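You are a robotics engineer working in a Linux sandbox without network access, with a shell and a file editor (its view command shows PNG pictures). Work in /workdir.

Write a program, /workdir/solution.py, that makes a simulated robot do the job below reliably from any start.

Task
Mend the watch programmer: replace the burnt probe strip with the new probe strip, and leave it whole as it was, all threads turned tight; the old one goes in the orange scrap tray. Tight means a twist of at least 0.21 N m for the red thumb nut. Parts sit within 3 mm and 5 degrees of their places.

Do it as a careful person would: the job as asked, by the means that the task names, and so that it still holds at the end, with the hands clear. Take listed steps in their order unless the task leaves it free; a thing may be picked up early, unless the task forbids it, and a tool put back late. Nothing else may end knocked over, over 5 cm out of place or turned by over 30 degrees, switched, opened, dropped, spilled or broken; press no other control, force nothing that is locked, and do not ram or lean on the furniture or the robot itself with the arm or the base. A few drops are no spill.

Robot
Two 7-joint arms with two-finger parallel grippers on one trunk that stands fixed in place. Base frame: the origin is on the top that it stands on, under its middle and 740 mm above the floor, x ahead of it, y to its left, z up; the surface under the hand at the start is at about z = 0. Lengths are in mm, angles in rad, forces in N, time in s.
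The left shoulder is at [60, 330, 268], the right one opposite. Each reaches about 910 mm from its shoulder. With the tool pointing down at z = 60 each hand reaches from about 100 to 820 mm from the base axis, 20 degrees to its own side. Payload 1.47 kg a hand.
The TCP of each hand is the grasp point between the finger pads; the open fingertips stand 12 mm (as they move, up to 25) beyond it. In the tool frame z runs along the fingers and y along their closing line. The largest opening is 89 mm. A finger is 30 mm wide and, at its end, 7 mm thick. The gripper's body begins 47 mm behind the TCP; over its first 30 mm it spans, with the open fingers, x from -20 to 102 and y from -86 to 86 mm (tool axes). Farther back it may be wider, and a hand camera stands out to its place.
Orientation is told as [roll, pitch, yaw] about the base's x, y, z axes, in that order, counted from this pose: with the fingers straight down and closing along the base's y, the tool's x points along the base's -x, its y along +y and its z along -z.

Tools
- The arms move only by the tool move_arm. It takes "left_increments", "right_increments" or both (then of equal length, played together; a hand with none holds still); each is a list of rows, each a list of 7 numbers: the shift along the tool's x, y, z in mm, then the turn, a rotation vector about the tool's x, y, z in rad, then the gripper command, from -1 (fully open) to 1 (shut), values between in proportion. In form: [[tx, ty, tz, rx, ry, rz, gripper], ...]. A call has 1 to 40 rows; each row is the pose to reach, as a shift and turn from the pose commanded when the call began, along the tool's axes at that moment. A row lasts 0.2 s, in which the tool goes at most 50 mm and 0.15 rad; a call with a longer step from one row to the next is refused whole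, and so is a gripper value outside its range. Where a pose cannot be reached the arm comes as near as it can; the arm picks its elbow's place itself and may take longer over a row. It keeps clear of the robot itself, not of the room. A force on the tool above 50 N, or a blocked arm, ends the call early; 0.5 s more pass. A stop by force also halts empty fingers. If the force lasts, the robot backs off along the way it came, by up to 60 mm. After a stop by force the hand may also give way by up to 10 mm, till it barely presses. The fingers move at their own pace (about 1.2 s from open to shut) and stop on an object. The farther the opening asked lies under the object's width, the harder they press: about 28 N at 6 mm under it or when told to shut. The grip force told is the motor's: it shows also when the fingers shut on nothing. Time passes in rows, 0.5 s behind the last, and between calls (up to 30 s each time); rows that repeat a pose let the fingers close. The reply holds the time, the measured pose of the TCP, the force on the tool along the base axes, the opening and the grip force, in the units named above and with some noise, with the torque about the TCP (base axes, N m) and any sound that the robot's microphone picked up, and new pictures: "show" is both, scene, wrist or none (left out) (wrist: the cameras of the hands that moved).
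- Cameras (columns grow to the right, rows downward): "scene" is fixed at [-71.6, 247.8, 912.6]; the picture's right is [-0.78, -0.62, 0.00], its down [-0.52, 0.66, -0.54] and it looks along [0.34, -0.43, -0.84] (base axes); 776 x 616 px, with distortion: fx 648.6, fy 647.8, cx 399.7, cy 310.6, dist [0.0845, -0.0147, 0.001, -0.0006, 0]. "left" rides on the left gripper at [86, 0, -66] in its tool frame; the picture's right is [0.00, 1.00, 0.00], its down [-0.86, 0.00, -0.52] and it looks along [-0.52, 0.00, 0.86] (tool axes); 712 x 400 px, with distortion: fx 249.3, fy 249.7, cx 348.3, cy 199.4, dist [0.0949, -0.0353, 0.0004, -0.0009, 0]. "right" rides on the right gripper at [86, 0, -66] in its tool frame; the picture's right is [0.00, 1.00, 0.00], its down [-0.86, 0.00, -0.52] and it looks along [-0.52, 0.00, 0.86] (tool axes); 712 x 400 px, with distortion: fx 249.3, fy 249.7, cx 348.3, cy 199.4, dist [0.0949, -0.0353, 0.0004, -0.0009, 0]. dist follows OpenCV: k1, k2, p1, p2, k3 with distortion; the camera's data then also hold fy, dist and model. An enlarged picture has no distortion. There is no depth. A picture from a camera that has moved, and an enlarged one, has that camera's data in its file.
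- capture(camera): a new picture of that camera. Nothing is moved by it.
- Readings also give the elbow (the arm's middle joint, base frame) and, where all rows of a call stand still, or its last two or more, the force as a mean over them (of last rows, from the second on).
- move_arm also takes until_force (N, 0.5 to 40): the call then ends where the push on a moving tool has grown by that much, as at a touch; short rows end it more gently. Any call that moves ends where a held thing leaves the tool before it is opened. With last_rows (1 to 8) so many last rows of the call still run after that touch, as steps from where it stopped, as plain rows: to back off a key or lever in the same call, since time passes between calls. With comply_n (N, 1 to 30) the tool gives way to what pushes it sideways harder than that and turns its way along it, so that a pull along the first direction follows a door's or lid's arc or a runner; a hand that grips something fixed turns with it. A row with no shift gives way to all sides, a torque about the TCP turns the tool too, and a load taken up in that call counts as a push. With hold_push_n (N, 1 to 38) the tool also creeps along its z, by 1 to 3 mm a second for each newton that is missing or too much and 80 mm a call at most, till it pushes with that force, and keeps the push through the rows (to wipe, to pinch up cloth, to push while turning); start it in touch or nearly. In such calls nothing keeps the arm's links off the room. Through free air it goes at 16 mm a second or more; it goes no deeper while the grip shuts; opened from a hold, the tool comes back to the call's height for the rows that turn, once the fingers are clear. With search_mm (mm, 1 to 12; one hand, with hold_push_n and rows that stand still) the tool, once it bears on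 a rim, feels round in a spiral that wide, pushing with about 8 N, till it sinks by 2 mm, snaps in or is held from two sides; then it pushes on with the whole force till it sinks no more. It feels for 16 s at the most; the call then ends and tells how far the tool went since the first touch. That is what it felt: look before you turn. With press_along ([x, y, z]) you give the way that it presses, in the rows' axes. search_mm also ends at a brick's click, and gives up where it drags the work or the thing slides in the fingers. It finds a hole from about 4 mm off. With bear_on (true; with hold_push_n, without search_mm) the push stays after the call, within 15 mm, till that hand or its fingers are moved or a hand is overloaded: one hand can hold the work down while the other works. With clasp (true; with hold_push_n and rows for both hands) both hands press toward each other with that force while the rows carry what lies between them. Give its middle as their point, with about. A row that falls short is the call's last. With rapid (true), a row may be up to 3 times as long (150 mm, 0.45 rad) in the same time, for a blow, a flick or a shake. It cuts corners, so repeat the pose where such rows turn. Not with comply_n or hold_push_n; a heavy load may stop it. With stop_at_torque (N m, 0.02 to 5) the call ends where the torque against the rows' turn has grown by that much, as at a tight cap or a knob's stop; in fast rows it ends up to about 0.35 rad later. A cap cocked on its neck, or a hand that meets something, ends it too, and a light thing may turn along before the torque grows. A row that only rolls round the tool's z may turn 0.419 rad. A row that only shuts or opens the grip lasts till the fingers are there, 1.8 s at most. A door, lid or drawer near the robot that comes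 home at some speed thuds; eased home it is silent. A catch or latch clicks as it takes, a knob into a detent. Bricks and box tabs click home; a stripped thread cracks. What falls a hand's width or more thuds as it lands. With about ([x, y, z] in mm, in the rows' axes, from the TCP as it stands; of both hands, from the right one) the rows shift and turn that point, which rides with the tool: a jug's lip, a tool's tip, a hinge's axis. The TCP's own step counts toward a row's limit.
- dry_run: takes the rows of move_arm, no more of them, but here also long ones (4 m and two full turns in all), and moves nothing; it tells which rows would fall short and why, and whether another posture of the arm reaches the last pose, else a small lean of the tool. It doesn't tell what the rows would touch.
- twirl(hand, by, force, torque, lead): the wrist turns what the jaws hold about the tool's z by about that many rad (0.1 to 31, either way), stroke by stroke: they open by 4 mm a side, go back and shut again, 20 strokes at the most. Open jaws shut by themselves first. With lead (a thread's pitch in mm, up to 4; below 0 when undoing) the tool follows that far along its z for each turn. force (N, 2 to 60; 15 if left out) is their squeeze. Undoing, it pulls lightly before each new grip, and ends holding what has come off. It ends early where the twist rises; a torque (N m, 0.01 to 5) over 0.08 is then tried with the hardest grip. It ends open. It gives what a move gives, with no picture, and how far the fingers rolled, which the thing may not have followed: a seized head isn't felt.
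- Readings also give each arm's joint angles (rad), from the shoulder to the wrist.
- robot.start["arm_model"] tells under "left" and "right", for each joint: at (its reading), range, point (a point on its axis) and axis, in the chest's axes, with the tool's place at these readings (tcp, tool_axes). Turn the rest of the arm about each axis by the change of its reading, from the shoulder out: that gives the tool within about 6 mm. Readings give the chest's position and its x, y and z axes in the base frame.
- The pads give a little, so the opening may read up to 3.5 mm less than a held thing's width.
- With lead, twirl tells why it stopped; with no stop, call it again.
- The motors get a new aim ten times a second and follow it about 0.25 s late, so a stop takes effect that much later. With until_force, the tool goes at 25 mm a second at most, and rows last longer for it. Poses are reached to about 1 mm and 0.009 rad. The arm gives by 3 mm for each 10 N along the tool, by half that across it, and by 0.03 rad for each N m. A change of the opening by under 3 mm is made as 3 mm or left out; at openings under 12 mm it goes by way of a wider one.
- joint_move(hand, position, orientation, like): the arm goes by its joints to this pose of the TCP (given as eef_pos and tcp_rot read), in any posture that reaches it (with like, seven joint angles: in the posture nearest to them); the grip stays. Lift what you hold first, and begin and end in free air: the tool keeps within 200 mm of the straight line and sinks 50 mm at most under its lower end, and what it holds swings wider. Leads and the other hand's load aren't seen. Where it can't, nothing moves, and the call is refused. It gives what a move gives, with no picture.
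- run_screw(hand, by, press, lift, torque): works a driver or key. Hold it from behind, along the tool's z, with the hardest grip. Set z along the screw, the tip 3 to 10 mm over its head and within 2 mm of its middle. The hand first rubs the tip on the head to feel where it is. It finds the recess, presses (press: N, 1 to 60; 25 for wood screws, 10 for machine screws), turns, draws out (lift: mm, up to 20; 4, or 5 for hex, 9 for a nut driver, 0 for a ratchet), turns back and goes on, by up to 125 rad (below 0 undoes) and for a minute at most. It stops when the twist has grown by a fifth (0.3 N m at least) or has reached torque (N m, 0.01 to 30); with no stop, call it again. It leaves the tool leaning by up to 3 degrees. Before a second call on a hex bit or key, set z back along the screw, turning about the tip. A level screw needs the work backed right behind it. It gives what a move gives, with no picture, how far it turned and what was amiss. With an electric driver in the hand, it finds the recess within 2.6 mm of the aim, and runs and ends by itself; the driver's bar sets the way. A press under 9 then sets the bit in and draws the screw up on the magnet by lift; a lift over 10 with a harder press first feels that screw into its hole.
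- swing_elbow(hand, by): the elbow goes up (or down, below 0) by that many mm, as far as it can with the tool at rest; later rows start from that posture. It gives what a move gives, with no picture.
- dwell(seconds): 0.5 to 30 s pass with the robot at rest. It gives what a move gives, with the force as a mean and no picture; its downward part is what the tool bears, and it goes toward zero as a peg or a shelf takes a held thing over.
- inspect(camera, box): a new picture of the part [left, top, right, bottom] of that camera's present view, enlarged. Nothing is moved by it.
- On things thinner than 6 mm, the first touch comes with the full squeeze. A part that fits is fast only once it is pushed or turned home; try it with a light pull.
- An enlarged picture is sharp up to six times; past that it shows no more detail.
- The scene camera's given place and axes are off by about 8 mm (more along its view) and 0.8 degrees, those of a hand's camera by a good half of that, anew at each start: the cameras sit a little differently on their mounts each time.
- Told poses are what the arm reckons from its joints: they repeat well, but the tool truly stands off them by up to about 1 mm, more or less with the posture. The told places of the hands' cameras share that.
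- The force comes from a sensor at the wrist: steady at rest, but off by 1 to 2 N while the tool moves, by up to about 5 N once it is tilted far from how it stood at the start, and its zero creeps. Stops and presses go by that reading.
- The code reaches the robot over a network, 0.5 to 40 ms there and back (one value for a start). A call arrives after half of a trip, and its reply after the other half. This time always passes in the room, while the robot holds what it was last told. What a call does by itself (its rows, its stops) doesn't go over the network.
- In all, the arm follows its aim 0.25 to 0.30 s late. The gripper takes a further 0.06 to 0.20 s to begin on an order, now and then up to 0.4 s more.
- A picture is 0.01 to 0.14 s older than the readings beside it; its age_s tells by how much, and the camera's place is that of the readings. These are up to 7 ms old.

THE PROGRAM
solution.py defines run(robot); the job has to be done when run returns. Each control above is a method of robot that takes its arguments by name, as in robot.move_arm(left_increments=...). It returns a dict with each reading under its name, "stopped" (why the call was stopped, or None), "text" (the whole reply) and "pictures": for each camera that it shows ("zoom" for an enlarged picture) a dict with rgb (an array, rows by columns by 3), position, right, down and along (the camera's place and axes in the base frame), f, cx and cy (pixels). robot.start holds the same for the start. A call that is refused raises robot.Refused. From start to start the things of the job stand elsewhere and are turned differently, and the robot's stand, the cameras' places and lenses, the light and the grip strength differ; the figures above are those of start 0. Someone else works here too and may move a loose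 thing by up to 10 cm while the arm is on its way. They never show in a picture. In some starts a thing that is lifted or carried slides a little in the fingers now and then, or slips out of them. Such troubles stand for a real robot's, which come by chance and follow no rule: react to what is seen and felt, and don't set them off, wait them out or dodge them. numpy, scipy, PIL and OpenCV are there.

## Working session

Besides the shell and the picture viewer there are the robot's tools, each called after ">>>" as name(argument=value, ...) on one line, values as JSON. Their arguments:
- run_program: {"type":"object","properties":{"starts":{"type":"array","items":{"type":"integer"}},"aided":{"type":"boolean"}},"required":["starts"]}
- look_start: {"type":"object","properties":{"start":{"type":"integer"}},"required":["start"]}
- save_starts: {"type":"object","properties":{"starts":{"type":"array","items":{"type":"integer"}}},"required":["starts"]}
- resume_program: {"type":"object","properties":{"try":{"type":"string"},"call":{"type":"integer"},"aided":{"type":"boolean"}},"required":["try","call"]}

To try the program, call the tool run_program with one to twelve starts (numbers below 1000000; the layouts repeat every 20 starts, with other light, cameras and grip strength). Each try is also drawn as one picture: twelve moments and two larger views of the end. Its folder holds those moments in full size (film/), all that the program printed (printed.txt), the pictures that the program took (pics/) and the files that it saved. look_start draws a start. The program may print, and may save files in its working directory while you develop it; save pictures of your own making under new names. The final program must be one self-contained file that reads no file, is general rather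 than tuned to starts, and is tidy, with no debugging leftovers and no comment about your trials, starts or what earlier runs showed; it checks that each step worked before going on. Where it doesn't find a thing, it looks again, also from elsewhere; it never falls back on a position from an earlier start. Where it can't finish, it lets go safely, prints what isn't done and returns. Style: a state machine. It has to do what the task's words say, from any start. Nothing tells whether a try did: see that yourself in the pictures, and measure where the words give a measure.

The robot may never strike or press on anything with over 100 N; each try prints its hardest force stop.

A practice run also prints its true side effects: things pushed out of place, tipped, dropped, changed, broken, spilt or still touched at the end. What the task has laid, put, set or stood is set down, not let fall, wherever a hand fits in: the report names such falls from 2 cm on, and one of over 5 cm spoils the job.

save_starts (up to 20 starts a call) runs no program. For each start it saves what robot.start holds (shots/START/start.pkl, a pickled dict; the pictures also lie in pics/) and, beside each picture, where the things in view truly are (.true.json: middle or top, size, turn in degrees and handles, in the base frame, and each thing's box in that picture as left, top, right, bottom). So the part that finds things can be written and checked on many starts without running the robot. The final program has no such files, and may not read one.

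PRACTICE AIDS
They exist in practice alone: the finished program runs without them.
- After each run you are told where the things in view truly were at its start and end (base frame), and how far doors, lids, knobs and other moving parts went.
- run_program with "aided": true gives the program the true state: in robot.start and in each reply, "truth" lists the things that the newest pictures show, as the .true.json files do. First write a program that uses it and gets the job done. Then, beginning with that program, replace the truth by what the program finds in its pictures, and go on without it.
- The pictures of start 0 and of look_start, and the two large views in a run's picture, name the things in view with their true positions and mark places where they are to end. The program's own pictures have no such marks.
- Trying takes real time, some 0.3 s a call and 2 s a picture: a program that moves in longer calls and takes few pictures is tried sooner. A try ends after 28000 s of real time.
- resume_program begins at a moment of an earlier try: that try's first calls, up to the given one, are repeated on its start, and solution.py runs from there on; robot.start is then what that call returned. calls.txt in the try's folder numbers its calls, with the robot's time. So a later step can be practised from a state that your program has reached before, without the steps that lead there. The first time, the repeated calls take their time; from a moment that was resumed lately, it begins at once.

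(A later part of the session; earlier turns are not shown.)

```bash
cd /workdir && cat src/50_arm.py src/55_wrench.py
```

```text
# ---------------------------------------------------------------- arms

def line(start, end, step=45.0, angle=0.14):
    """Poses from start to end, evenly spaced."""
    way = inverse(start) @ end
    six = np.r_[way[:3, 3], rotvec(way[:3, :3])]
    count = int(np.ceil(max(np.linalg.norm(six[:3]) / step, np.linalg.norm(six[3:]) / angle, 1e-6)))
    return [start @ nudge(six * (k + 1) / count) for k in range(count)]


def finger_length(opening):
    """How far the fingertips stand beyond the TCP."""
    return np.interp(opening, (30, 40, 55, 70, 89), (25, 24.2, 21.7, 18.5, 12))


class Arm:
    """One arm with its gripper and camera. pose is where it is, aim where it was told to be."""

    ROWS = 40
    GIVE = 0.35     # mm for each N along the tool

    def __init__(self, robot, side):
        model = robot.start["arm_model"][side]
        self.robot, self.side = robot, side
        self.base = np.add(model["point"][0], robot.start["chest position"])[:2]
        self.mirror = np.sign(model["axis"][0][2])
        self.camera = Camera()
        self.opening = WIDE_OPEN
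        self.read(robot.start)
        self.aim = self.pose

    def read(self, reply):
        def reading(name):
            return np.array(reply[f"{self.side}_{name}"], float)

        self.pose = frame(reading("eef_pos"), Rotation.from_euler("xyz", reading("tcp_rot")).as_matrix() @ TOOL_AT_ZERO)
        self.force = reading("mean force" if f"{self.side}_mean force" in reply else "wrist_force")
        self.torque = reading("ft_torque")
        self.width = float(reading("grip_width"))

    def bearing(self, poses):
        """The direction from the arm's base to these poses."""
        return np.arctan2(poses[..., 1, 3] - self.base[1], poses[..., 0, 3] - self.base[0])

    def roll(self, poses):
        """The turn of the last joint at these poses: zero with the camera facing away from the base."""
        return wrap(np.arctan2(poses[..., 1, 0], poses[..., 0, 0]) - self.bearing(poses))

    def rows(self, poses, openings):
        rows, last = [], np.zeros(3)
        for pose, opening in zip(poses, openings):
            way = inverse(self.aim) @ pose
            vector = rotvec(way[:3, :3])
            longer = vector * (1 - 2 * np.pi / max(np.linalg.norm(vector), 1e-9))
            last = min(vector, longer, key=lambda choice: np.linalg.norm(choice - last))
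            rows.append(np.round([*way[:3, 3], *last, 1 - 2 * opening / WIDE_OPEN], 5).tolist())
        return {f"{self.side}_increments": rows}

    def follow(self, poses, openings=None, **stops):
        """Go through the poses, one a row. Tells whether one of the stops ended the move."""
        openings = openings or [self.opening] * len(poses)
        for first in range(0, len(poses), self.ROWS):
            batch = slice(first, first + self.ROWS)
            reply = self.robot.move_arm(**self.rows(poses[batch], openings[batch]), **stops)
            self.read(reply)
            self.aim, self.opening = poses[batch][-1], openings[batch][-1]
            stopped, short = reply["stopped"], "out of reach" in reply["text"]
            if stopped or (short and np.abs(self.aim - self.pose).max() > 3):
                self.aim = self.pose
                if not stopped:
                    raise OutOfReach(f"the {self.side} arm falls short")
                if "left the tool" in stopped:
                    raise Slipped(f"it slipped out of the {self.side} hand")
                if not stops:
                    raise Setback(stopped)
                return True
        return False

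    def glide(self, goal, step=45.0, rest=0, **stops):
        return self.follow(line(self.aim, goal, step) + [goal] * rest, **stops)

    def settle(self, goal):
        """Go to a pose in free air, and take out what the arm falls short of it."""
        self.glide(goal, step=20, rest=1)
        for _ in range(2):
            miss = inverse(goal) @ self.pose
            if np.abs(miss[:2, 3]).max() < 0.35 and np.abs(rotvec(miss[:3, :3])).max() < 0.003:
                break
            self.aim = self.pose
            self.glide(goal, rest=1)

    def feel_in(self, push, reach):
        """Bear down and feel round in a spiral till the held thing sinks in."""
        if not self.follow([self.aim] * 3, hold_push_n=push, search_mm=reach):
            self.aim = raised(self.pose, -self.GIVE * push)

    def grip(self, opening):
        self.follow([self.aim], [opening])

    def jump(self, goal):
        """Go by the joints, into the posture with the elbow straight above the arm."""
        like = [self.mirror * self.bearing(goal), 0, 0, 2.0, 0, 1.2, -self.mirror * self.roll(goal)]
        orientation = Rotation.from_matrix(goal[:3, :3] @ TOOL_AT_ZERO).as_euler("xyz")
        reply = self.robot.joint_move(hand=self.side, position=goal[:3, 3].tolist(),
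                                      orientation=orientation.tolist(), like=[float(angle) for angle in like])
        self.read(reply)
        self.aim = self.pose if reply["stopped"] else goal
        if reply["stopped"]:
            raise Setback(reply["stopped"])

    def reaches(self, poses):
        return "fall short" not in self.robot.dry_run(**self.rows(poses, [self.opening] * len(poses)))["text"]

    def fingers(self):
        """The fingers as blinds for the hand's camera."""
        inner, tip = self.width / 2, finger_length(self.width) + 2
        boxes = [((-15, inner - 1, -60), (15, inner + 16, tip)), ((-13, inner + 10, -70), (13, inner + 32, tip - 42))]
        return [(pose, *box) for pose in (self.pose, self.pose @ spin(z=np.pi)) for box in boxes]

    def look(self):
        return View(self.robot.capture(camera=self.side)["pictures"][self.side], self.camera, self.fingers())


# ---------------------------------------------------------------- threads

LEAD = 1.25 / (2 * np.pi)    # mm for each rad
THREAD_LENGTH = 7.4          # from where a nut catches down to its seat
STROKE = 2 * np.pi * 4 / 7   # a whole number of the nut's lobes
UNDO, DO_UP = 1, -1
SEATED = 0.12                # N m


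class Wrench:
    """A hand that has a thumb nut on its stud. Turns count anticlockwise from above."""

    def __init__(self, arm, nut, seat_height, middle):
        self.arm = arm
        self.axis = nut[:2, 3].copy()
        self.seat_height = seat_height
        self.rise = nut[2, 3] - seat_height
        self.middle = middle     # of the rolls that the strokes use

    def turn(self, angle, step=0.4, **stops):
        """Turn the nut along its thread. Tells whether one of the stops ended that."""
        arm, start = self.arm, self.arm.aim
        count = int(np.ceil(abs(angle) / step))
        spoke = start[:3, 3] - np.r_[self.axis, 0]
        stopped = arm.follow([frame(apply(flat(*self.axis, LEAD * part, part), spoke), start[:3, :3]) @ spin(z=-part)
                              for part in angle * np.arange(1, count + 1) / count], **stops)
        self.rise += LEAD * (arm.roll(arm.aim) - arm.roll(start))
        self.axis += 0.05 * np.clip(arm.force[:2], -15, 15)
        return stopped

    def regrip(self, sense):
        """Let go, roll back to where a stroke in this sense begins, and take hold again."""
        arm = self.arm
        centred = downward(*self.axis, self.seat_height + self.rise + NUT.grip_height, heading(arm.aim))
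        angle = self.middle - sense * STROKE / 2 - arm.roll(centred)
        rolls = [centred @ spin(z=-part) for part in np.linspace(0, angle, int(abs(angle) / 0.4) + 2)]
        poses = [arm.aim, *rolls, rolls[-1]]
        arm.follow(poses, [NUT.size[1] + 12] * (len(poses) - 1) + [NUT.squeeze])
        if not NUT.is_between(arm.width):
            raise Slipped("the nut is no longer between the fingers")

    def is_fast(self):
        """Pull lightly at the nut, to feel whether its thread holds it."""
        arm, rest, level = self.arm, self.arm.aim, self.arm.pose[2, 3]
        arm.follow([at_height(rest, level + 1.5)] + [at_height(rest, level + 3)] * 3)
        fast = arm.pose[2, 3] < level + 1.0
        arm.follow([rest])
        return fast

    def run_off(self):
        """Undo the nut till its thread no longer holds it."""
        self.turn(UNDO * 0.4, step=0.1)
        self.turn(UNDO * (STROKE - 0.4))
        while self.rise < THREAD_LENGTH or self.is_fast():
            if self.rise > 2 * THREAD_LENGTH:
                raise Setback("the nut doesn't come off its thread")
            self.regrip(UNDO)
            self.turn(UNDO * STROKE)

    def catch(self):
        """With the nut resting on the start of the thread, press lightly and turn till it holds."""
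        arm = self.arm
        for push in (4, 7, 10):
            self.rise = THREAD_LENGTH
            arm.follow([at_height(arm.aim, arm.pose[2, 3] - arm.GIVE * push)] * 2)
            if self.turn(DO_UP * STROKE, step=0.3, stop_at_torque=0.3):
                raise Setback("the nut binds on the start of its thread")
            if self.is_fast():
                return
            self.turn(UNDO * STROKE)
        raise Setback("the nut doesn't catch its thread")

    def run_on(self):
        """Run the nut down to just above its seat; any farther, a nut on its own would tip the bar up."""
        while self.rise > LEAD * STROKE + 0.2:
            self.regrip(DO_UP)
            self.turn(DO_UP * STROKE)

    def seat(self):
        """Run the nut down till it bears."""
        for _ in range(5):
            if self.turn(DO_UP * STROKE, step=0.1, stop_at_torque=SEATED):
                return
            self.regrip(DO_UP)
        raise Setback("the nut doesn't come to bear")

    def tighten(self, twist):
        """Turn on in small steps till the wrist steadily reads this twist. Gives what it reads."""
        readings = [0.0, 0.0]
        self.regrip(DO_UP)
        for _ in range(int(STROKE / 0.05)):
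            self.turn(DO_UP * 0.05)
            readings.append(self.arm.torque[2])
            if np.median(readings[-3:]) >= twist:
                break
        return float(np.median(readings[-3:]))
```

```bash
cd /workdir && cat src/00_header.py src/10_frames.py src/45_parts.py src/60_planning.py
```

```text
"""Mend the watch programmer: swap the burnt probe strip for the new one and build it up again.

Lengths are in mm, angles in rad, forces in N. Poses are 4 x 4 matrices in the base frame. A thing's own
frame lies in the middle of its foot, with x along its length.
"""

import enum
import itertools
from dataclasses import dataclass

import cv2
import numpy as np
from scipy import ndimage
from scipy.spatial.transform import Rotation

PIXEL_MIDDLE = 0.5
MOUNT_DOUBT = np.array([6, 6, 10, 0.01, 0.01, 0.01])
WIDE_OPEN = 89.0


class Setback(Exception):
    """A step that did not go as it should."""


class Slipped(Setback):
    """The held thing has left the fingers."""


class OutOfReach(Setback):
    """The arm falls short of a pose."""


# ---------------------------------------------------------------- frames

UP = np.array([0.0, 0.0, 1.0])
TOOL_AT_ZERO = np.diag([-1.0, 1.0, -1.0])


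def wrap(angle):
    return (angle + np.pi) % (2 * np.pi) - np.pi


def turn(rotvec):
    return Rotation.from_rotvec(np.array(rotvec, float)).as_matrix()


def rotvec(matrix):
    return Rotation.from_matrix(matrix).as_rotvec()


def frame(position=(0, 0, 0), axes=None):
    pose = np.eye(4)
    pose[:3, 3] = position
    if axes is not None:
        pose[:3, :3] = axes
    return pose


def shift(x=0.0, y=0.0, z=0.0):
    return frame((x, y, z))


def spin(x=0.0, y=0.0, z=0.0):
    return frame(axes=turn((x, y, z)))


def flat(x, y, z, yaw):
    return frame((x, y, z), turn((0, 0, yaw)))


def nudge(six):
    """The pose of a shift and a rotation vector."""
    return frame(six[:3], turn(six[3:]))


def inverse(pose):
    return frame(-pose[:3, :3].T @ pose[:3, 3], pose[:3, :3].T)


def apply(pose, points):
    return np.asarray(points, float) @ pose[:3, :3].T + pose[:3, 3]


def heading(pose):
    return np.arctan2(pose[1, 0], pose[0, 0])


def at_height(pose, z):
    return frame((pose[0, 3], pose[1, 3], z), pose[:3, :3])


def raised(pose, by):
    return shift(z=by) @ pose


def levelled(pose, z):
    return flat(*pose[:2, 3], z, heading(pose))


def facing_like(pose, other):
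    """The pose, turned end for end if that brings its heading nearer to the other's."""
    return pose @ spin(z=np.pi * (abs(wrap(heading(pose) - heading(other))) > np.pi / 2))


def tilt(pose):
    return float(np.arccos(np.clip(pose[2, 2], -1, 1)))


def apart(a, b):
    """Level distance between two poses or points."""
    a, b = (np.asarray(p, float) for p in (a, b))
    a, b = (p[:2, 3] if p.ndim == 2 else p[:2] for p in (a, b))
    return float(np.linalg.norm(a - b))


def downward(x, y, z, azimuth):
    """A tool pose with the fingers down and the camera on the side of the azimuth."""
    return flat(x, y, z, azimuth) @ spin(x=np.pi)


def corners(low, high):
    return np.array(list(itertools.product(*zip(low, high))), float)


# ---------------------------------------------------------------- the parts

@dataclass(eq=False)
class Kind:
    """What a kind of part looks like and how it is held."""

    shape: Shape
    blot: Blot
    size: tuple          # length, width, height
    grip_height: float   # of the TCP above its foot
    grip_places: tuple   # of the TCP along it, toward the camera; the best one first
    symmetry: int        # how many ways round it fits
    entry: float         # how far above its seat it meets the studs or the brackets

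    @property
    def opening(self):
        return self.size[1] + 22

    @property
    def squeeze(self):
        """The opening for a full grip; not narrower, so that empty fingers catch nothing else."""
        return self.size[1] - 8

    def is_between(self, opening):
        """Whether fingers that have shut to this opening have the part."""
        return -4 < opening - self.size[1] < 2.5

    @property
    def box(self):
        length, width, height = self.size
        return np.array([-length / 2, -width / 2, 0]), np.array([length / 2, width / 2, height])

    @property
    def underside(self):
        length, width, _ = self.size
        return np.array([(x, y, 0) for x in np.linspace(-length / 2, length / 2, int(length / 20) + 2)
                         for y in (-width / 2, 0, width / 2)])


NUT = Kind(nut_shape(), Blot(red, 16, 26, 26), (30, 30, 19), 28.0, (0,), 7, 16.0)
BAR = Kind(bar_shape(), Blot(not_brown, 14, 256, 26), (256, 24, 18), 30.0, (30, 45, 15), 2, 27.2)
PLATE = Kind(plate_shape(), Blot(not_brown, 8, 256, 54), (256, 54, 19), 22.5, (28, 15, 45), 1, 53.0)
STRIP = Kind(strip_shape(), Blot(green, 10, 190, 30), (190, 30, 20), 26.0, (15, 30, 45, 60, 0, -20, -40, -60), 2, 5.0)


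class Place(enum.Enum):
    SEAT = "on the programmer"
    TABLE = "on the table"
    TRAY = "in the scrap tray"


@dataclass(eq=False)
class Part:
    name: str
    kind: Kind
    seat: np.ndarray         # in the programmer's frame
    place: Place = None      # None while it is in none of them
    pose: np.ndarray = None
    twist: float = 0.0       # what a nut has been turned up to


@dataclass
class Step:
    part: Part
    place: Place
    twist: float = 0.0       # to turn a seated nut up to
    slack: float = 0.0       # the angle to turn it back by after that

    @property
    def done(self):
        return self.part.place is self.place and self.part.twist >= self.twist

    def __str__(self):
        return f"{self.part.name} " + (f"turned up to {self.twist} N m" if self.twist else self.place.value)


def fit(kind, guess, view, spans, freedom):
    """The pose of a part near the guess by its edges, and the share of them that fits."""
    phases = np.linspace(-1, 1, 6, endpoint=False) * np.pi / 7 if kind is NUT else [0]
    fits = [refine(kind.shape, vote(kind.shape, guess @ spin(z=phase), [view], spans), [view], freedom)
            for phase in phases]
    return max(fits, key=lambda pair: pair[1])


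def calibrate(views, guess, camera):
    """Find a camera's error from its views of the whole programmer. Gives that one's pose and the share that fits."""
    shape = whole_shape()
    seeds = []
    for view in views:
        rough = vote(shape, guess, [view], (27, 27, 21, 0, 0, 0.05), pitch=3)
        rough = vote(shape, rough, [view], (6, 6, 6, 0, 0, 0.025))
        seeds.append(refine(shape, rough, [view], (5, 5, 5, 0.015, 0.015, 0.02)))
    best = max(share for _, share in seeds)
    good = [k for k, (_, share) in enumerate(seeds) if share >= 0.85 * best]
    pose, _ = refine(shape, guess, [views[k] for k in good], (20, 20, 0, 0, 0, 0.05), (1, 1, 0.6), camera,
                     [seeds[k][0] for k in good])
    return refine(shape, pose, views, (3, 3, 0, 0, 0, 0.02), (1.5, 1, 0.6, 0.4, 0.4), camera)


# ---------------------------------------------------------------- room to move in

CARRY_FLOOR = 45.0
MARGIN = 9.0


def hand_balls(opening):
    """The hand as balls (x, y, z, radius) in the tool's frame."""
    half, tip = opening / 2, finger_length(opening)
    one_side = [(-7, half + 4, tip - 6, 6), (7, half + 4, tip - 6, 6), (0, half + 9, tip - 26, 16),
                (0, half + 16, -30, 22), (0, half + 18, -66, 24), (0, 35, -100, 42)]
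    middle = [(84, 0, -68, 24), (55, 0, -95, 28), (0, 0, -70, 24), (0, 0, -150, 52), (0, 0, -210, 70), (0, 0, -270, 90)]
    return np.array(one_side + [(x, -y, z, r) for x, y, z, r in one_side] + middle, float)


def load_balls(kind, held):
    points = apply(held, kind.underside)
    return np.column_stack([points, np.zeros(len(points))])


def clearance(poses, balls, obstacles):
    """For each pose, the least gap between the balls and the obstacles (pose, low, high, rounding)."""
    centres = np.einsum("nij,mj->nmi", poses[:, :3, :3], balls[:, :3]) + poses[:, None, :3, 3]
    gaps = np.full(len(poses), np.inf)
    for pose, low, high, rounding in obstacles:
        local = apply(inverse(pose), centres)
        outside = np.linalg.norm(np.maximum(np.maximum(low - local, local - high), 0), axis=2)
        gaps = np.minimum(gaps, (outside - balls[:, 3]).min(1) - rounding)
    return gaps


def nearest_reach(z):
    """How near to its own base a hand gets with its fingers down."""
    return np.interp(z, (25, 60, 120), (185, 172, 155))


class Room:
    """What stands on the table, and which poses and ways are good for the arms."""

    def __init__(self, arms, parts):
        self.arms, self.parts = arms, parts
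        self.device = self.tray = self.leaflet = None
        self.chart = Chart()
        self.bare = self.inland = None
        self.spoilt = []     # arms, with poses that they fell short of
        self.taken = []      # boxes on the table where a part met something

    def place_under(self, pose):
        for place, centre, half in ((Place.SEAT, self.device, (139, 54)), (Place.TRAY, self.tray, (130, 60))):
            if np.all(np.abs((inverse(centre) @ pose)[:2, 3]) < half):
                return place
        return Place.TABLE

    def map_table(self, views):
        """Note how far each cell is from anything that isn't bare table, and from the table's outline."""
        bare = np.any([self.chart.paint(view, brown, 0) > 0.5 for view in views], 0)
        bare = ndimage.binary_opening(ndimage.binary_closing(bare, border_value=1), iterations=3)
        labels, _ = ndimage.label(bare)
        table = labels == np.bincount(labels[bare]).argmax()
        outline = cv2.fillConvexPoly(np.zeros(bare.shape, np.uint8),
                                     cv2.convexHull(cv2.findNonZero(table.astype(np.uint8))), 1)
        self.bare, self.inland = (ndimage.distance_transform_edt(mask) * self.chart.cell for mask in (table, outline))

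    def fixtures(self):
        """The leaflet, the arms' columns and the camera stand."""
        half, lean = LEAFLET_WIDTH / 2 + 10, np.arctan2(LEAFLET_HEIGHT, LEAFLET_DEPTH)
        boxes = [(self.leaflet @ spin(x=lean), (-half, 0, -160), (half, np.hypot(LEAFLET_HEIGHT, LEAFLET_DEPTH), 0), 4),
                 (frame(), (0, 0, 0), (0, 0, 700), 48), (frame(), (0, 0, 150), (0, 0, 200), 70)]
        for arm in self.arms:
            boxes += [(shift(*arm.base), (0, 0, 0), (0, 0, 300), 48), (shift(*arm.base), (0, 0, 270), (0, 0, 300), 85)]
        return boxes

    def things(self, but=None, at=None):
        """The low things, but for one part and for what makes up the place that the hand is at."""
        boxes = [(part.pose, *part.kind.box, 0) for part in self.parts
                 if part is not but and part.place is Place.TABLE]
        if at is not Place.SEAT:
            boxes += [(self.device, (-140, -55, 0), (140, 55, 35), 0), (self.device, (-160, -9, 0), (160, 9, 9), 0),
                      (self.device, (-131, -27, 0), (131, 27, 106), 0)]
        if at is not Place.TRAY:
            boxes.append((self.tray, (-130, -60, 0), (130, 60, 34), 0))
        return boxes

    def blinds(self, but=None, at=None):
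        return [box[:3] for box in self.fixtures()[:1] + self.things(but, at)]

    def strain(self, arm, poses, opening, obstacles):
        """How awkward each pose is for the arm; infinite where it is out of reach or the hand has no room."""
        places = poses[:, :2, 3]
        other = next(each for each in self.arms if each is not arm)
        reach, roll = np.linalg.norm(places - arm.base, axis=1), np.abs(arm.roll(poses))
        from_other, from_stand = np.linalg.norm(places - other.base, axis=1), np.linalg.norm(places, axis=1)
        gap = clearance(poses, hand_balls(opening), obstacles)
        cost = (4 * ramp(reach, 260, 150) ** 2 + 3 * ramp(reach, 480, 700) ** 2 + 2 * ramp(roll, 1.5, 2.7) ** 2
                + 3 * ramp(from_other, 250, 160) ** 2 + 3 * ramp(from_stand, 190, 110) ** 2 + 3 * ramp(gap, 25, 0) ** 2)
        for spoilt_arm, pose in self.spoilt:
            if spoilt_arm is arm:
                cost += 6 * ((np.linalg.norm(places - pose[:2, 3], axis=1) < 25) & (poses[:, :3, 0] @ pose[:3, 0] > 0.8))
        possible = ((reach > nearest_reach(poses[:, 2, 3])) & (reach < 700) & (roll < 2.7)
                    & (from_other > 160) & (from_stand > 110) & (gap > 1))
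        return np.where(possible, cost, np.inf)

    def route(self, arm, start, goal, balls, but=None):
        """Waypoints from start to goal, as low as the things between allow; None if there is no way."""
        obstacles = self.fixtures() + self.things(but)
        rolls = arm.roll(start), arm.roll(goal)
        count = int(max(apart(start, goal) / 25, abs(rolls[1] - rolls[0]) / 0.14)) + 2
        shares = np.linspace(0, 1, count)
        lowest = CARRY_FLOOR + (balls[:, 2] + balls[:, 3]).max()
        heights = np.arange(lowest, 420, 6.0)
        for bulge, delay in itertools.product((0, 50, 100), (1.0, 2.5, 0.4)):
            spokes = np.outer(1 - shares, start[:2, 3]) + np.outer(shares, goal[:2, 3]) - arm.base
            reach = np.linalg.norm(spokes, axis=1)
            outward = np.maximum(reach, np.interp(shares, (0, 0.3, 0.7, 1), (0, 220, 220, 0)))
            places = arm.base + spokes * ((outward + bulge * np.sin(np.pi * shares)) / reach)[:, None]
            azimuths = np.arctan2(spokes[:, 1], spokes[:, 0]) + rolls[0] + (rolls[1] - rolls[0]) * shares ** delay
            level = np.array([downward(*place, 0, azimuth) for place, azimuth in zip(places, azimuths)])
            free = np.array([clearance(raised(level, z), balls, obstacles) > MARGIN for z in heights])
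            if free.any(0).all():
                need = ndimage.maximum_filter1d(heights[free.argmax(0)], 3)
                rising = np.maximum.accumulate(np.maximum(need, min(start[2, 3], goal[2, 3])))
                falling = np.maximum.accumulate(np.maximum(need, min(start[2, 3], goal[2, 3]))[::-1])[::-1]
                slope = np.interp(shares, (0, 1), (start[2, 3], goal[2, 3]))
                profile = np.maximum(np.minimum(rising, falling), slope)
                return [raised(pose, z) for pose, z in zip(level, profile)] + [goal]
        return None

    def parking(self, arm, part, held):
        """Tool poses that set the part down on bare table with room round it, and what each costs."""
        places = self.chart.points[::4, ::4].reshape(-1, 3)
        places = places[(self.chart.at(self.bare, places) > 30) & (self.chart.at(self.inland, places) > 110)
                        & (np.linalg.norm(places - self.device[:3, 3], axis=1) < 480)]
        poses = np.concatenate([np.tile(downward(0, 0, part.kind.grip_height, heading(self.device) + azimuth),
                                        (len(places), 1, 1)) for azimuth in np.arange(8) * np.pi / 4])
        poses[:, :2, 3] = np.tile(places[:, :2], (8, 1))
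        load = load_balls(part.kind, held)
        feet = np.einsum("nij,mj->nmi", poses[:, :3, :3], load[:, :3]) + poses[:, None, :3, 3]
        poses = poses[self.chart.at(self.bare, feet).min(1) > 18]
        obstacles = self.fixtures() + self.things(part) + self.taken
        elbow_room = clearance(poses, load, obstacles)
        poses, elbow_room = poses[elbow_room > 26], elbow_room[elbow_room > 26]
        distance = np.linalg.norm(poses[:, :2, 3] - self.device[:2, 3], axis=1)
        cost = self.strain(arm, poses, part.kind.opening, obstacles) + ramp(elbow_room, 55, 25) + distance / 300
        return poses, cost
```

```bash
cd /workdir && cat src/20_edges.py src/30_shapes.py src/40_colours.py; cat dev/debug.py
```

```text
# ---------------------------------------------------------------- pictures and edge fitting

class Camera:
    """What is learnt about a camera: its error on the mount, in its own axes, and how it sees the table."""

    def __init__(self):
        self.error = np.zeros(6)
        self.table = None


class View:
    """A picture, with the pose that it was taken from and the boxes that block its sight."""

    def __init__(self, picture, camera, blinds=()):
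        self.rgb = np.asarray(picture["rgb"], np.float32)
        self.smooth = cv2.GaussianBlur(self.rgb, (0, 0), 0.8)
        self.size = np.array(self.rgb.shape[1::-1])
        axes = np.column_stack([picture[key] for key in ("right", "down", "along")])
        self.told = frame(picture["position"], turn(rotvec(axes)))
        self.focal = np.array([picture["f"], picture.get("fy", picture["f"])])
        self.centre = np.array([picture["cx"], picture["cy"]]) - PIXEL_MIDDLE
        self.lens = np.array(picture.get("dist", np.zeros(5)), float)
        self.camera = camera
        self.blinds = list(blinds)

    @property
    def pose(self):
        return self.told @ nudge(self.camera.error)

    def pixels(self, local):
        """Pixels of points in the camera's axes; far off the picture for what it can't see."""
        depth = np.maximum(local[..., 2], 1e-3)
        x, y = local[..., 0] / depth, local[..., 1] / depth
        k1, k2, p1, p2, k3 = self.lens
        r2 = x * x + y * y
        bend = 1 + r2 * (k1 + r2 * (k2 + r2 * k3))
        bent = np.stack([x * bend + 2 * p1 * x * y + p2 * (r2 + 2 * x * x),
                         y * bend + 2 * p2 * x * y + p1 * (r2 + 2 * y * y)], -1)
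        return np.where((r2 < 2.9)[..., None], bent * self.focal + self.centre, -1e4)

    def project(self, points):
        return self.pixels(apply(inverse(self.pose), points))

    def on_level(self, pixels, z):
        """Where the rays of these pixels meet the level z."""
        matrix = np.array([[self.focal[0], 0, self.centre[0]], [0, self.focal[1], self.centre[1]], [0, 0, 1]])
        plain = cv2.undistortPoints(np.asarray(pixels, float).reshape(-1, 1, 2), matrix, self.lens)[:, 0]
        pose = self.pose
        rays = np.column_stack([plain, np.ones(len(plain))]) @ pose[:3, :3].T
        return pose[:3, 3] + rays * (z - pose[2, 3]) / np.minimum(rays[:, 2:], -1e-3)

    def sees(self, points, blinds=(), margin=2):
        """Which points lie in the picture with no blind (pose, low, high) in front of them."""
        pixels = self.project(points)
        clear = np.all((pixels >= margin) & (pixels < self.size - 1 - margin), -1)
        for pose, low, high in self.blinds + list(blinds):
            back = inverse(pose)
            eye = apply(back, self.pose[:3, 3])
            rays = apply(back, points) - eye
            rays[np.abs(rays) < 1e-9] = 1e-9
            near, far = (np.array(low) - eye) / rays, (np.array(high) - eye) / rays
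            enter, leave = np.minimum(near, far).max(-1), np.maximum(near, far).min(-1)
            clear &= ~((enter < leave) & (enter < 1) & (leave > 0))
        return clear

    def sample(self, image, pixels):
        return cv2.remap(image, pixels.astype(np.float32), None, cv2.INTER_LINEAR, borderMode=cv2.BORDER_REPLICATE)


class Shape:
    """A thing's visible edges, as points with a tangent and the normals of the faces that show them."""

    def __init__(self):
        self.edges = np.zeros((0, 4, 3))
        self.solids = []

    def line(self, start, end, face, other=None, spacing=4.0):
        start, end = np.array(start, float), np.array(end, float)
        length = np.linalg.norm(end - start)
        count = int(np.clip(length / spacing, 5, 24))
        rows = [(start + (end - start) * t, (end - start) / length, face, face if other is None else other)
                for t in (np.arange(count) + 1.0) / (count + 1)]
        self.edges = np.concatenate([self.edges, np.array(rows, float)])
        return self

    def loop(self, points, face=UP):
        """A closed, smooth outline of a flat face."""
        tangents = np.roll(points, -1, 0) - np.roll(points, 1, 0)
        tangents /= np.linalg.norm(tangents, axis=1)[:, None]
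        faces = np.tile(face, (len(points), 1))
        self.edges = np.concatenate([self.edges, np.stack([points, tangents, faces, faces], 1)])
        return self

    def circle(self, x, y, z, radius, count=12, face=UP):
        angles = np.arange(count) * 2 * np.pi / count
        return self.loop(np.column_stack([x + radius * np.cos(angles), y + radius * np.sin(angles),
                                          np.full(count, z)]), face)

    def solid(self, low, high):
        self.solids.append((np.array(low) + 0.3, np.array(high) - 0.3))
        return self

    def block(self, length, width, foot, top, foot_edges=True):
        ring = np.array([(-1, -1, 0), (1, -1, 0), (1, 1, 0), (-1, 1, 0)]) * (length / 2, width / 2, 0)
        for start, end in zip(ring, np.roll(ring, -1, 0)):
            outward = (start + end) / np.linalg.norm(start + end)
            self.line(start + top * UP, end + top * UP, UP, outward)
            if foot_edges:
                self.line(start + foot * UP, end + foot * UP, outward, spacing=12.0)
        return self.solid((-length / 2, -width / 2, foot), (length / 2, width / 2, top))

    def add(self, other, x=0.0, z=0.0):
        edges = other.edges.copy()
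        edges[:, 0] += (x, 0, z)
        self.edges = np.concatenate([self.edges, edges])
        self.solids += [(low + (x, 0, z), high + (x, 0, z)) for low, high in other.solids]
        return self


class Scan:
    """How sharp the picture's steps are across each visible edge point, up to reach mm from it."""

    STEP = 0.5

    def __init__(self, view, shape, pose, reach):
        self.view = view
        points = apply(pose, shape.edges[:, 0])
        tangents, faces, others = (shape.edges[:, k] @ pose[:3, :3].T for k in (1, 2, 3))
        sight = view.pose[:3, 3] - points
        distance = np.linalg.norm(sight, axis=1)
        facing = np.maximum((sight * faces).sum(1), (sight * others).sum(1)) / distance
        keep = (facing > 0.12) & view.sees(points, [(pose, *solid) for solid in shape.solids], margin=4)
        self.count = int(keep.sum())
        if not self.count:
            return
        self.local = shape.edges[keep, 0]
        self.lengthwise = np.abs(shape.edges[keep, 1, 0]) > 0.95
        self.origin = view.project(points[keep])
        along = view.project(points[keep] + 0.2 * tangents[keep]) - self.origin
        along /= np.linalg.norm(along, axis=1)[:, None] + 1e-9
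        self.across = along[:, ::-1] * (1, -1)
        self.scale = view.focal[0] / apply(inverse(view.pose), points[keep])[:, 2]
        self.half = int(min(reach * self.scale.max() + 3, 90) / self.STEP)
        self.offsets = np.arange(-self.half, self.half + 1) * self.STEP
        pixels = self.origin[:, None] + self.across[:, None] * self.offsets[:, None]
        colours = sum(view.sample(view.smooth, pixels + side * along[:, None]) for side in (-1.5, 0, 1.5)) / 3
        self.steps = np.linalg.norm(np.gradient(colours, self.STEP, axis=1), axis=2)

    def offset(self, pose, error):
        """How far across its edge each point lies, in pixels, with this pose and camera error."""
        local = apply(inverse(self.view.told @ nudge(error)) @ pose, self.local)
        return ((self.view.pixels(local) - self.origin) * self.across).sum(1)

    def slopes(self, pose, of_camera=False):
        error = self.view.camera.error
        tiny = np.diag([1e-2] * 3 + [1e-4] * 3)
        moved = [self.offset(pose, error + d) if of_camera else self.offset(pose @ nudge(d), error) for d in tiny]
        return (np.column_stack(moved) - self.offset(pose, error)[:, None]) / tiny.diagonal()

    def peaks(self):
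        inner = self.steps[:, 1:-1]
        tops = (inner >= self.steps[:, :-2]) & (inner > self.steps[:, 2:]) & (inner > 2.5)
        return np.pad(np.where(tops, inner / (inner + 8), 0), ((0, 0), (1, 1)))

    def match(self, tolerance):
        """The likeliest step near each point: its offset in pixels and a weight."""
        width = np.maximum(tolerance * self.scale, 0.8)[:, None]
        merit = self.peaks() * np.exp(-0.5 * (self.offsets / width) ** 2)
        rows, best = np.arange(self.count), np.clip(merit.argmax(1), 1, 2 * self.half - 1)
        before, top, after = (self.steps[rows, best + k] for k in (-1, 0, 1))
        finer = np.clip(0.5 * (before - after) / np.minimum(before - 2 * top + after, -1e-6), -1, 1)
        return self.offsets[best] + finer * self.STEP, merit[rows, best]


def vote(shape, pose, views, spans, pitch=1.5):
    """The pose, on a grid of spans about the given one, that lays most edges on steps of the pictures."""
    lever = np.abs(shape.edges[:, 0, :2]).max()
    units = [pitch] * 3 + [pitch / lever] * 3
    axes = [np.arange(-round(span / unit), round(span / unit) + 1) * unit for span, unit in zip(spans, units)]
    grid = np.stack(np.meshgrid(*axes, indexing="ij"), -1).reshape(-1, 6).astype(np.float32)
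    reach = max(spans[:3]) + lever * max(spans[3:]) + pitch
    votes = np.zeros(len(grid))
    for view in views:
        scan = Scan(view, shape, pose, reach)
        if not scan.count:
            continue
        blur = 0.6 * pitch * np.median(scan.scale) / scan.STEP
        lobe = -0.5 * (np.arange(-int(2 * blur) - 1, int(2 * blur) + 2) / blur) ** 2
        merit = np.exp(ndimage.grey_dilation(np.log(scan.peaks() + 1e-6), structure=lobe[None]))
        for row, slope in zip(merit, scan.slopes(pose).astype(np.float32)):
            votes += row[np.clip(np.rint(grid @ slope / scan.STEP).astype(int) + scan.half, 0, 2 * scan.half)]
    return pose @ nudge(grid[np.argmax(votes - 1e-3 * np.abs(grid / units).sum(1))])


def refine(shape, pose, views, freedom, tolerances=(1.5, 1.0, 0.6, 0.4), camera=None, seeds=None):
    """Fit the pose to the edges, and with a camera its error too. Gives the pose and the share that fits.

    freedom holds the pose's expected errors in its own axes; seeds, a pose for each view to start matching from.
    The edges along the thing make up only half of the share, as they also fit where it is shifted lengthwise.
    """
    doubt = np.r_[np.maximum(freedom, 1e-7), MOUNT_DOUBT if camera else np.full(6, 1e-7)]
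    change = np.r_[np.zeros(6), camera.error if camera else np.zeros(6)]
    share = 0.0
    for tolerance in tolerances:
        scans = [Scan(view, shape, seed, 3 * tolerance) for view, seed in zip(views, seeds or [pose] * len(views))]
        found = [(scan, *scan.match(tolerance)) for scan in scans if scan.count]
        if not found:
            return pose, 0.0
        for sweep in range(4):
            normal, pull, fits = np.diag(doubt ** -2.0), -change / doubt ** 2, []
            for scan, offsets, merit in found:
                miss = offsets - scan.offset(pose, scan.view.camera.error)
                slopes = np.hstack([scan.slopes(pose),
                                    scan.slopes(pose, True) if camera else np.zeros((scan.count, 6))])
                width = np.maximum(0.5 * tolerance * scan.scale, 0.4) * (30 if seeds and sweep == 0 else 1)
                weight = merit / (1 + (miss / width) ** 2) / np.maximum(0.5 * scan.scale, 1.0) ** 2
                normal += slopes.T @ (slopes * weight[:, None])
                pull += slopes.T @ (weight * miss)
                fits.append((merit > 0.05) & (np.abs(miss) < np.maximum(0.6 * scan.scale, 0.8)))
            step = np.linalg.solve(normal, pull)
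            change += step
            pose = pose @ nudge(step[:6])
            if camera:
                camera.error = change[6:].copy()
        fits, lengthwise = np.concatenate(fits), np.concatenate([scan.lengthwise for scan, _, _ in found])
        seeds, share = None, np.mean([fits[group].sum() / max(group.sum(), 8) for group in (lengthwise, ~lengthwise)])
    return pose, float(share)


# ---------------------------------------------------------------- what the things look like

STUD_X, STUD_TOP = 115.0, 100.0
NESTS_X = (-75.0, -25.0, 25.0, 75.0)
LEAFLET_WIDTH, LEAFLET_DEPTH, LEAFLET_HEIGHT = 420.0, 193.0, 265.0


def rounded(length, width, radius, x, z):
    """Points on the corners of a rounded rectangle."""
    angles = np.concatenate([np.radians(np.linspace(1, 89, 5) + 90 * quarter) for quarter in range(4)])
    ring = np.column_stack([np.cos(angles), np.sin(angles)])
    ring = radius * ring + np.sign(ring) * (length / 2 - radius, width / 2 - radius)
    return np.column_stack([ring[:, 0] + x, ring[:, 1], np.full(len(ring), z)])


def base_shape():
    shape = Shape().block(277.6, 108, 0, 35, foot_edges=False)
    for x in NESTS_X:
        shape.circle(x, -43.8, 35.6, 2.5, count=8)
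    for end in (-1, 1):
        shape.circle(end * STUD_X, 0, 47, 9, count=16).circle(end * STUD_X, 0, STUD_TOP - 0.3, 2.95)
        shape.solid((end * STUD_X - 4, -4, 47), (end * STUD_X + 4, 4, STUD_TOP - 0.3))
        for side in (-1, 1):
            shape.line((end * 98.8, side * 5.6, 40), (end * 98.8, side * 18.7, 40), UP)
            shape.line((end * 85.7, side * 18.7, 40), (end * 98.8, side * 18.7, 40), UP)
    return shape


def strip_shape():
    shape = Shape().block(190, 30, 0, 11.6)
    for x in NESTS_X:
        shape.loop(rounded(13, 5, 1, x, 13)[[0, 4, 5, 9, 10, 14, 15, 19]])
    return shape


def module_shape():
    return Shape().loop(rounded(27.5, 33.2, 5, 0, 11)).solid((-15, -18, 0), (15, 18, 10))


def plate_shape():
    shape = Shape().block(256, 54, 0, 8).circle(-STUD_X, 0, 8, 4.5).circle(STUD_X, 0, 8, 4.5)
    for x in NESTS_X:
        shape.add(module_shape(), x, 8)
    return shape


def bar_shape():
    return Shape().block(256, 24, 6.8, 18).circle(-STUD_X, 0, 18, 4.5).circle(STUD_X, 0, 18, 4.5)


def nut_shape(lobes=True):
    shape = Shape().circle(0, 0, 19, 4.3, count=16)
    if not lobes:
        return shape.solid((-14, -14, 7), (14, 14, 19))
    angles = np.arange(56) * 2 * np.pi / 56
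    radii = 13.5 + 1.63 * np.cos(7 * angles)
    return shape.loop(np.column_stack([radii * np.cos(angles), radii * np.sin(angles), np.full(56, 19)]))


def tray_shape():
    shape = Shape().loop(rounded(259, 118, 25, 0, 33))
    for side in (-1, 1):
        shape.line((-105, side * 59, 33), (105, side * 59, 33), UP)
        shape.line((side * 129.5, -35, 33), (side * 129.5, 35, 33), UP)
    return shape


def whole_shape():
    shape = base_shape().add(plate_shape(), z=47).add(bar_shape(), z=66)
    return shape.add(nut_shape(lobes=False), -STUD_X, 84).add(nut_shape(lobes=False), STUD_X, 84)


# ---------------------------------------------------------------- finding things by their colour

TABLE_BROWN = np.array([112.0, 93.0, 78.0], np.float32)


def ramp(value, low, high):
    return np.clip((value - low) / (high - low), 0, 1)


def table_colour(view):
    """The commonest colour of the table in front of the robot."""
    points = np.stack(np.meshgrid(np.arange(100, 460, 8.0), np.arange(-420, 420, 8.0), [0.0]), -1).reshape(-1, 3)
    colours = view.sample(view.smooth, view.project(points[view.sees(points)])[None])[0]
    logs = np.log(colours[colours[:, 0] > colours[:, 2]] + 5)
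    logs = logs[::len(logs) // 400 + 1]
    tones = np.column_stack([0.25 * logs[:, 1], logs[:, 0] - logs[:, 1], logs[:, 1] - logs[:, 2]])
    near = np.linalg.norm(tones[:, None] - tones, axis=2) < 0.07
    return np.exp(np.median(logs[near[near.sum(1).argmax()]], 0)) - 5


def balanced(view):
    """The picture's channels as if the table had its usual brown."""
    return np.moveaxis((view.smooth + 3) * (TABLE_BROWN + 3) / (view.camera.table + 3), 2, 0)


def red(view):
    r, g, b = balanced(view)
    return ramp((r - np.maximum(g, b)) / r, 0.25, 0.4) * ramp((g - b) / r, 0.2, 0.13) * ramp(r, 40, 70)


def orange(view):
    r, g, b = balanced(view)
    return ramp((r - b) / r, 0.42, 0.55) * ramp((g - b) / r, 0.12, 0.19) * ramp(r, 60, 100)


def green(view):
    r, g, b = balanced(view)
    return ramp((g - np.maximum(r, b)) / g, 0.0, 0.12) * ramp(g, 20, 35)


def brown(view):
    r, g, b = np.log(balanced(view) / (TABLE_BROWN[:, None, None] + 3))
    return ramp(np.hypot(r - g, g - b), 0.11, 0.06) * ramp(np.abs(g + 0.1), 0.7, 0.5)


def pale(view):
    r, g, b = balanced(view)
    washed_out = ramp(view.smooth.min(2), 240, 250)
    return np.maximum(ramp(g, 105, 135) * ramp(b / r, 0.72, 0.8), washed_out)


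def not_brown(view):
    return 1 - brown(view)


class Chart:
    """A level grid over a part of the table, which pictures are laid onto."""

    def __init__(self, low=(0, -720), high=(760, 620), cell=4.0):
        self.low, self.cell = np.array(low, float), cell
        self.points = np.stack(np.meshgrid(*(np.arange(a, b, cell) for a, b in zip(low, high)), [0.0],
                                           indexing="ij"), -1)[:, :, 0]

    @classmethod
    def around(cls, pose, reach, cell=3.0):
        return cls(pose[:2, 3] - reach, pose[:2, 3] + reach, cell)

    def paint(self, view, colour, level, blinds=()):
        """How much of the colour each cell has; NaN where the view doesn't see it."""
        points = self.points + level * UP
        amount = view.sample(colour(view).astype(np.float32), view.project(points))
        return np.where(view.sees(points, blinds), amount, np.nan)

    def at(self, image, points):
        cells = np.rint((points[..., :2] - self.low) / self.cell).astype(int)
        inside = np.all((cells >= 0) & (cells < image.shape), -1)
        cells[~inside] = 0
        return image[cells[..., 0], cells[..., 1]] * inside

    def best(self, image, patches, rims, yaws):
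        """The pose where the image is full in the patches and empty in the rims: boxes (x, y, length, width)."""
        reach = max(np.hypot(abs(x) + length / 2, abs(y) + width / 2) for x, y, length, width in rims)
        steps = np.arange(-int(reach / self.cell), int(reach / self.cell) + 1) * self.cell
        grid = np.stack(np.meshgrid(steps, steps, [0.0], indexing="ij"), -1)[:, :, 0]
        found = []
        for yaw in yaws:
            local = apply(spin(z=-yaw), grid)
            inner, outer = (np.max([ramp(length / 2 - np.abs(local[..., 0] - x), -self.cell / 2, self.cell / 2)
                                    * ramp(width / 2 - np.abs(local[..., 1] - y), -self.cell / 2, self.cell / 2)
                                    for x, y, length, width in boxes], 0) for boxes in (patches, rims))
            outer = outer * (1 - inner)
            scores = cv2.filter2D(image.astype(np.float32), -1, inner / inner.sum() - outer / outer.sum(),
                                  borderType=cv2.BORDER_REPLICATE)
            cell = np.unravel_index(scores.argmax(), scores.shape)
            found.append((float(scores[cell]), flat(*self.points[cell], yaw)))
        return max(found, key=lambda pair: pair[0])


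@dataclass
class Blot:
    """A thing from afar: patches of one colour, each of this size, at these places along it."""

    colour: object
    top: float
    length: float
    width: float
    places: tuple = (0.0,)

    def find(self, views, chart, foot=0.0, blinds=()):
        """The best match in any of the views: a score up to 1, and the pose."""
        patches = [(x, 0, self.length, self.width) for x in self.places]
        rims = [(x, 0, self.length + 28, self.width + 28) for x in self.places]
        is_round = np.ptp(self.places) + self.length == self.width
        yaws = np.linspace(0, np.pi, 1 if is_round else 48, endpoint=False)
        images = [np.nan_to_num(chart.paint(view, self.colour, foot + self.top, blinds), nan=0.2) for view in views]
        score, pose = max((chart.best(image, patches, rims, yaws) for image in images), key=lambda pair: pair[0])
        return score, at_height(pose, foot)


NUT_PAIR = Blot(red, 100, 26, 26, (-STUD_X, STUD_X))
TRAY_BLOT = Blot(orange, 28, 256, 116)


def find_leaflet(views, device):
    """The leaflet behind the device, by its foot edge: a score and the pose."""
    chart = Chart.around(device @ shift(y=200), 520, cell=5.0)
    images = np.array([chart.paint(view, lambda v: pale(v) - brown(v), 0) for view in views])
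    image = np.nansum(images, 0) / np.maximum(np.isfinite(images).sum(0), 1)
    image[apply(inverse(device), chart.points)[..., 1] < 0] = 0
    return chart.best(image / 2, [(0, 15, LEAFLET_WIDTH, 30)], [(0, 5, LEAFLET_WIDTH + 120, 50)],
                      heading(device) + np.linspace(-0.5, 0.5, 41))


# ======== development wrapper
import pickle, io, time
np.set_printoptions(precision=2, suppress=True, linewidth=200)
RESUME = None
STOP = None
class Counting:
    def __init__(s, r): s.__dict__.update(r=r, n=0, clock=0, truth=[], last=None)
    def __getattr__(s, k):
        v = getattr(s.r, k)
        if k in ("start", "Refused"): return v
        def f(**kw):
            s.n += 1
            rep = v(**kw); s.clock = rep.get("clock", s.clock)
            if rep.get("truth"): s.truth = rep["truth"]
            t = rep.get("text", "")
            for l in t.split("\n"):
                if "sound" in l or "out of reach" in l or ("fall short" in l): print("   !!", s.n, l[:170])
            if rep.get("stopped") and "as was asked" not in rep["stopped"]: print("   !!", s.n, rep["stopped"][:150])
            return rep
        return f
_fit = fit
def fit(kind, guess, view, spans, freedom):
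    p, sh = _fit(kind, guess, view, spans, freedom)
    d = inverse(guess) @ p
    print("   fit %.2f" % sh, d[:3, 3].round(1), (1000 * rotvec(d[:3, :3])).round().astype(int), "at", p[:3, 3].round(1))
    return p, sh
_cal = calibrate
def calibrate(views, guess, camera):
    p, sh = _cal(views, guess, camera)
    print("   cal %.2f n=%d" % (sh, len(views)), camera.error[:3], (1000 * camera.error[3:]).round(), p[:2, 3], "%.4f" % heading(p))
    return p, sh
_tighten = Wrench.turn
def _turn(self, angle, step=0.4, **stops):
    r0 = self.arm.roll(self.arm.aim); s = _tighten(self, angle, step, **stops)
    LOG.append(f"{self.arm.roll(self.arm.aim) - r0:.2f}:{self.arm.torque[2]:.2f}:{np.linalg.norm(self.arm.force[:2]):.0f}" if abs(angle) > 0.06 else f"{self.arm.torque[2]:.2f}")
    return s
LOG = []
Wrench.turn = _turn
KINDS = dict(NUT=NUT, BAR=BAR, PLATE=PLATE, STRIP=STRIP)
def run(robot):
    R = Counting(robot)
    class P(pickle.Pickler):
        def persistent_id(s, o):
            if o is R: return "R"
            if isinstance(o, Kind): return [k for k, v in KINDS.items() if v is o][0]
            if isinstance(o, enum.Enum): return type(o).__name__ + "." + o.name
            if isinstance(o, View): return "None"
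            if isinstance(o, type) and o.__module__ == Job.__module__: return o.__name__
    class U(pickle.Unpickler):
        def persistent_load(s, k): return R if k == "R" else eval(k)
    saved = {}
    if RESUME:
        job, state = U(io.BytesIO(pickle.load(open(f"/workdir/runs/{RESUME[0]}/states.pkl", "rb"))[RESUME[1]])).load()
        R.n = RESUME[1]
        if "prepare" in globals(): state = prepare(job, state) or state
    else:
        job, state = Job(R), State.SURVEY
    try:
        while state is not State.END:
            b = io.BytesIO(); P(b).dump((job, state)); saved[R.n] = b.getvalue()
            extra = ""
            if state is State.SIGHT:
                extra = f"{job.arm.side} tool {inverse(job.held)[:2, 3].round()} roll {job.arm.roll(job.pose_for(job.arm) @ inverse(job.held)):.1f} -> {job.target.name} {job.goal[:2, 3].round()} {np.degrees(heading(job.goal)):.0f} roll {job.arm.roll(job.goal @ inverse(job.held)):.1f}"
            if state not in (State.NEXT, State.PLAN): print(f"[{R.n} {R.clock:.0f}s] {state.name} {job.part.name if job.part and state is State.SIGHT else ''} {extra}")
            if STOP and STOP(job, state): break
            state = job.advance(state)
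            if LOG: print("   turns", " ".join(LOG)); LOG.clear()
    finally:
        pickle.dump(saved, open("states.pkl", "wb"))
def true_of(job, name, near):
    c=[t for t in job.robot.truth if name in t["name"] and "centre" in t]
    return min(c,key=lambda t:np.linalg.norm(np.array(t["centre"])-near)) if c else None
```

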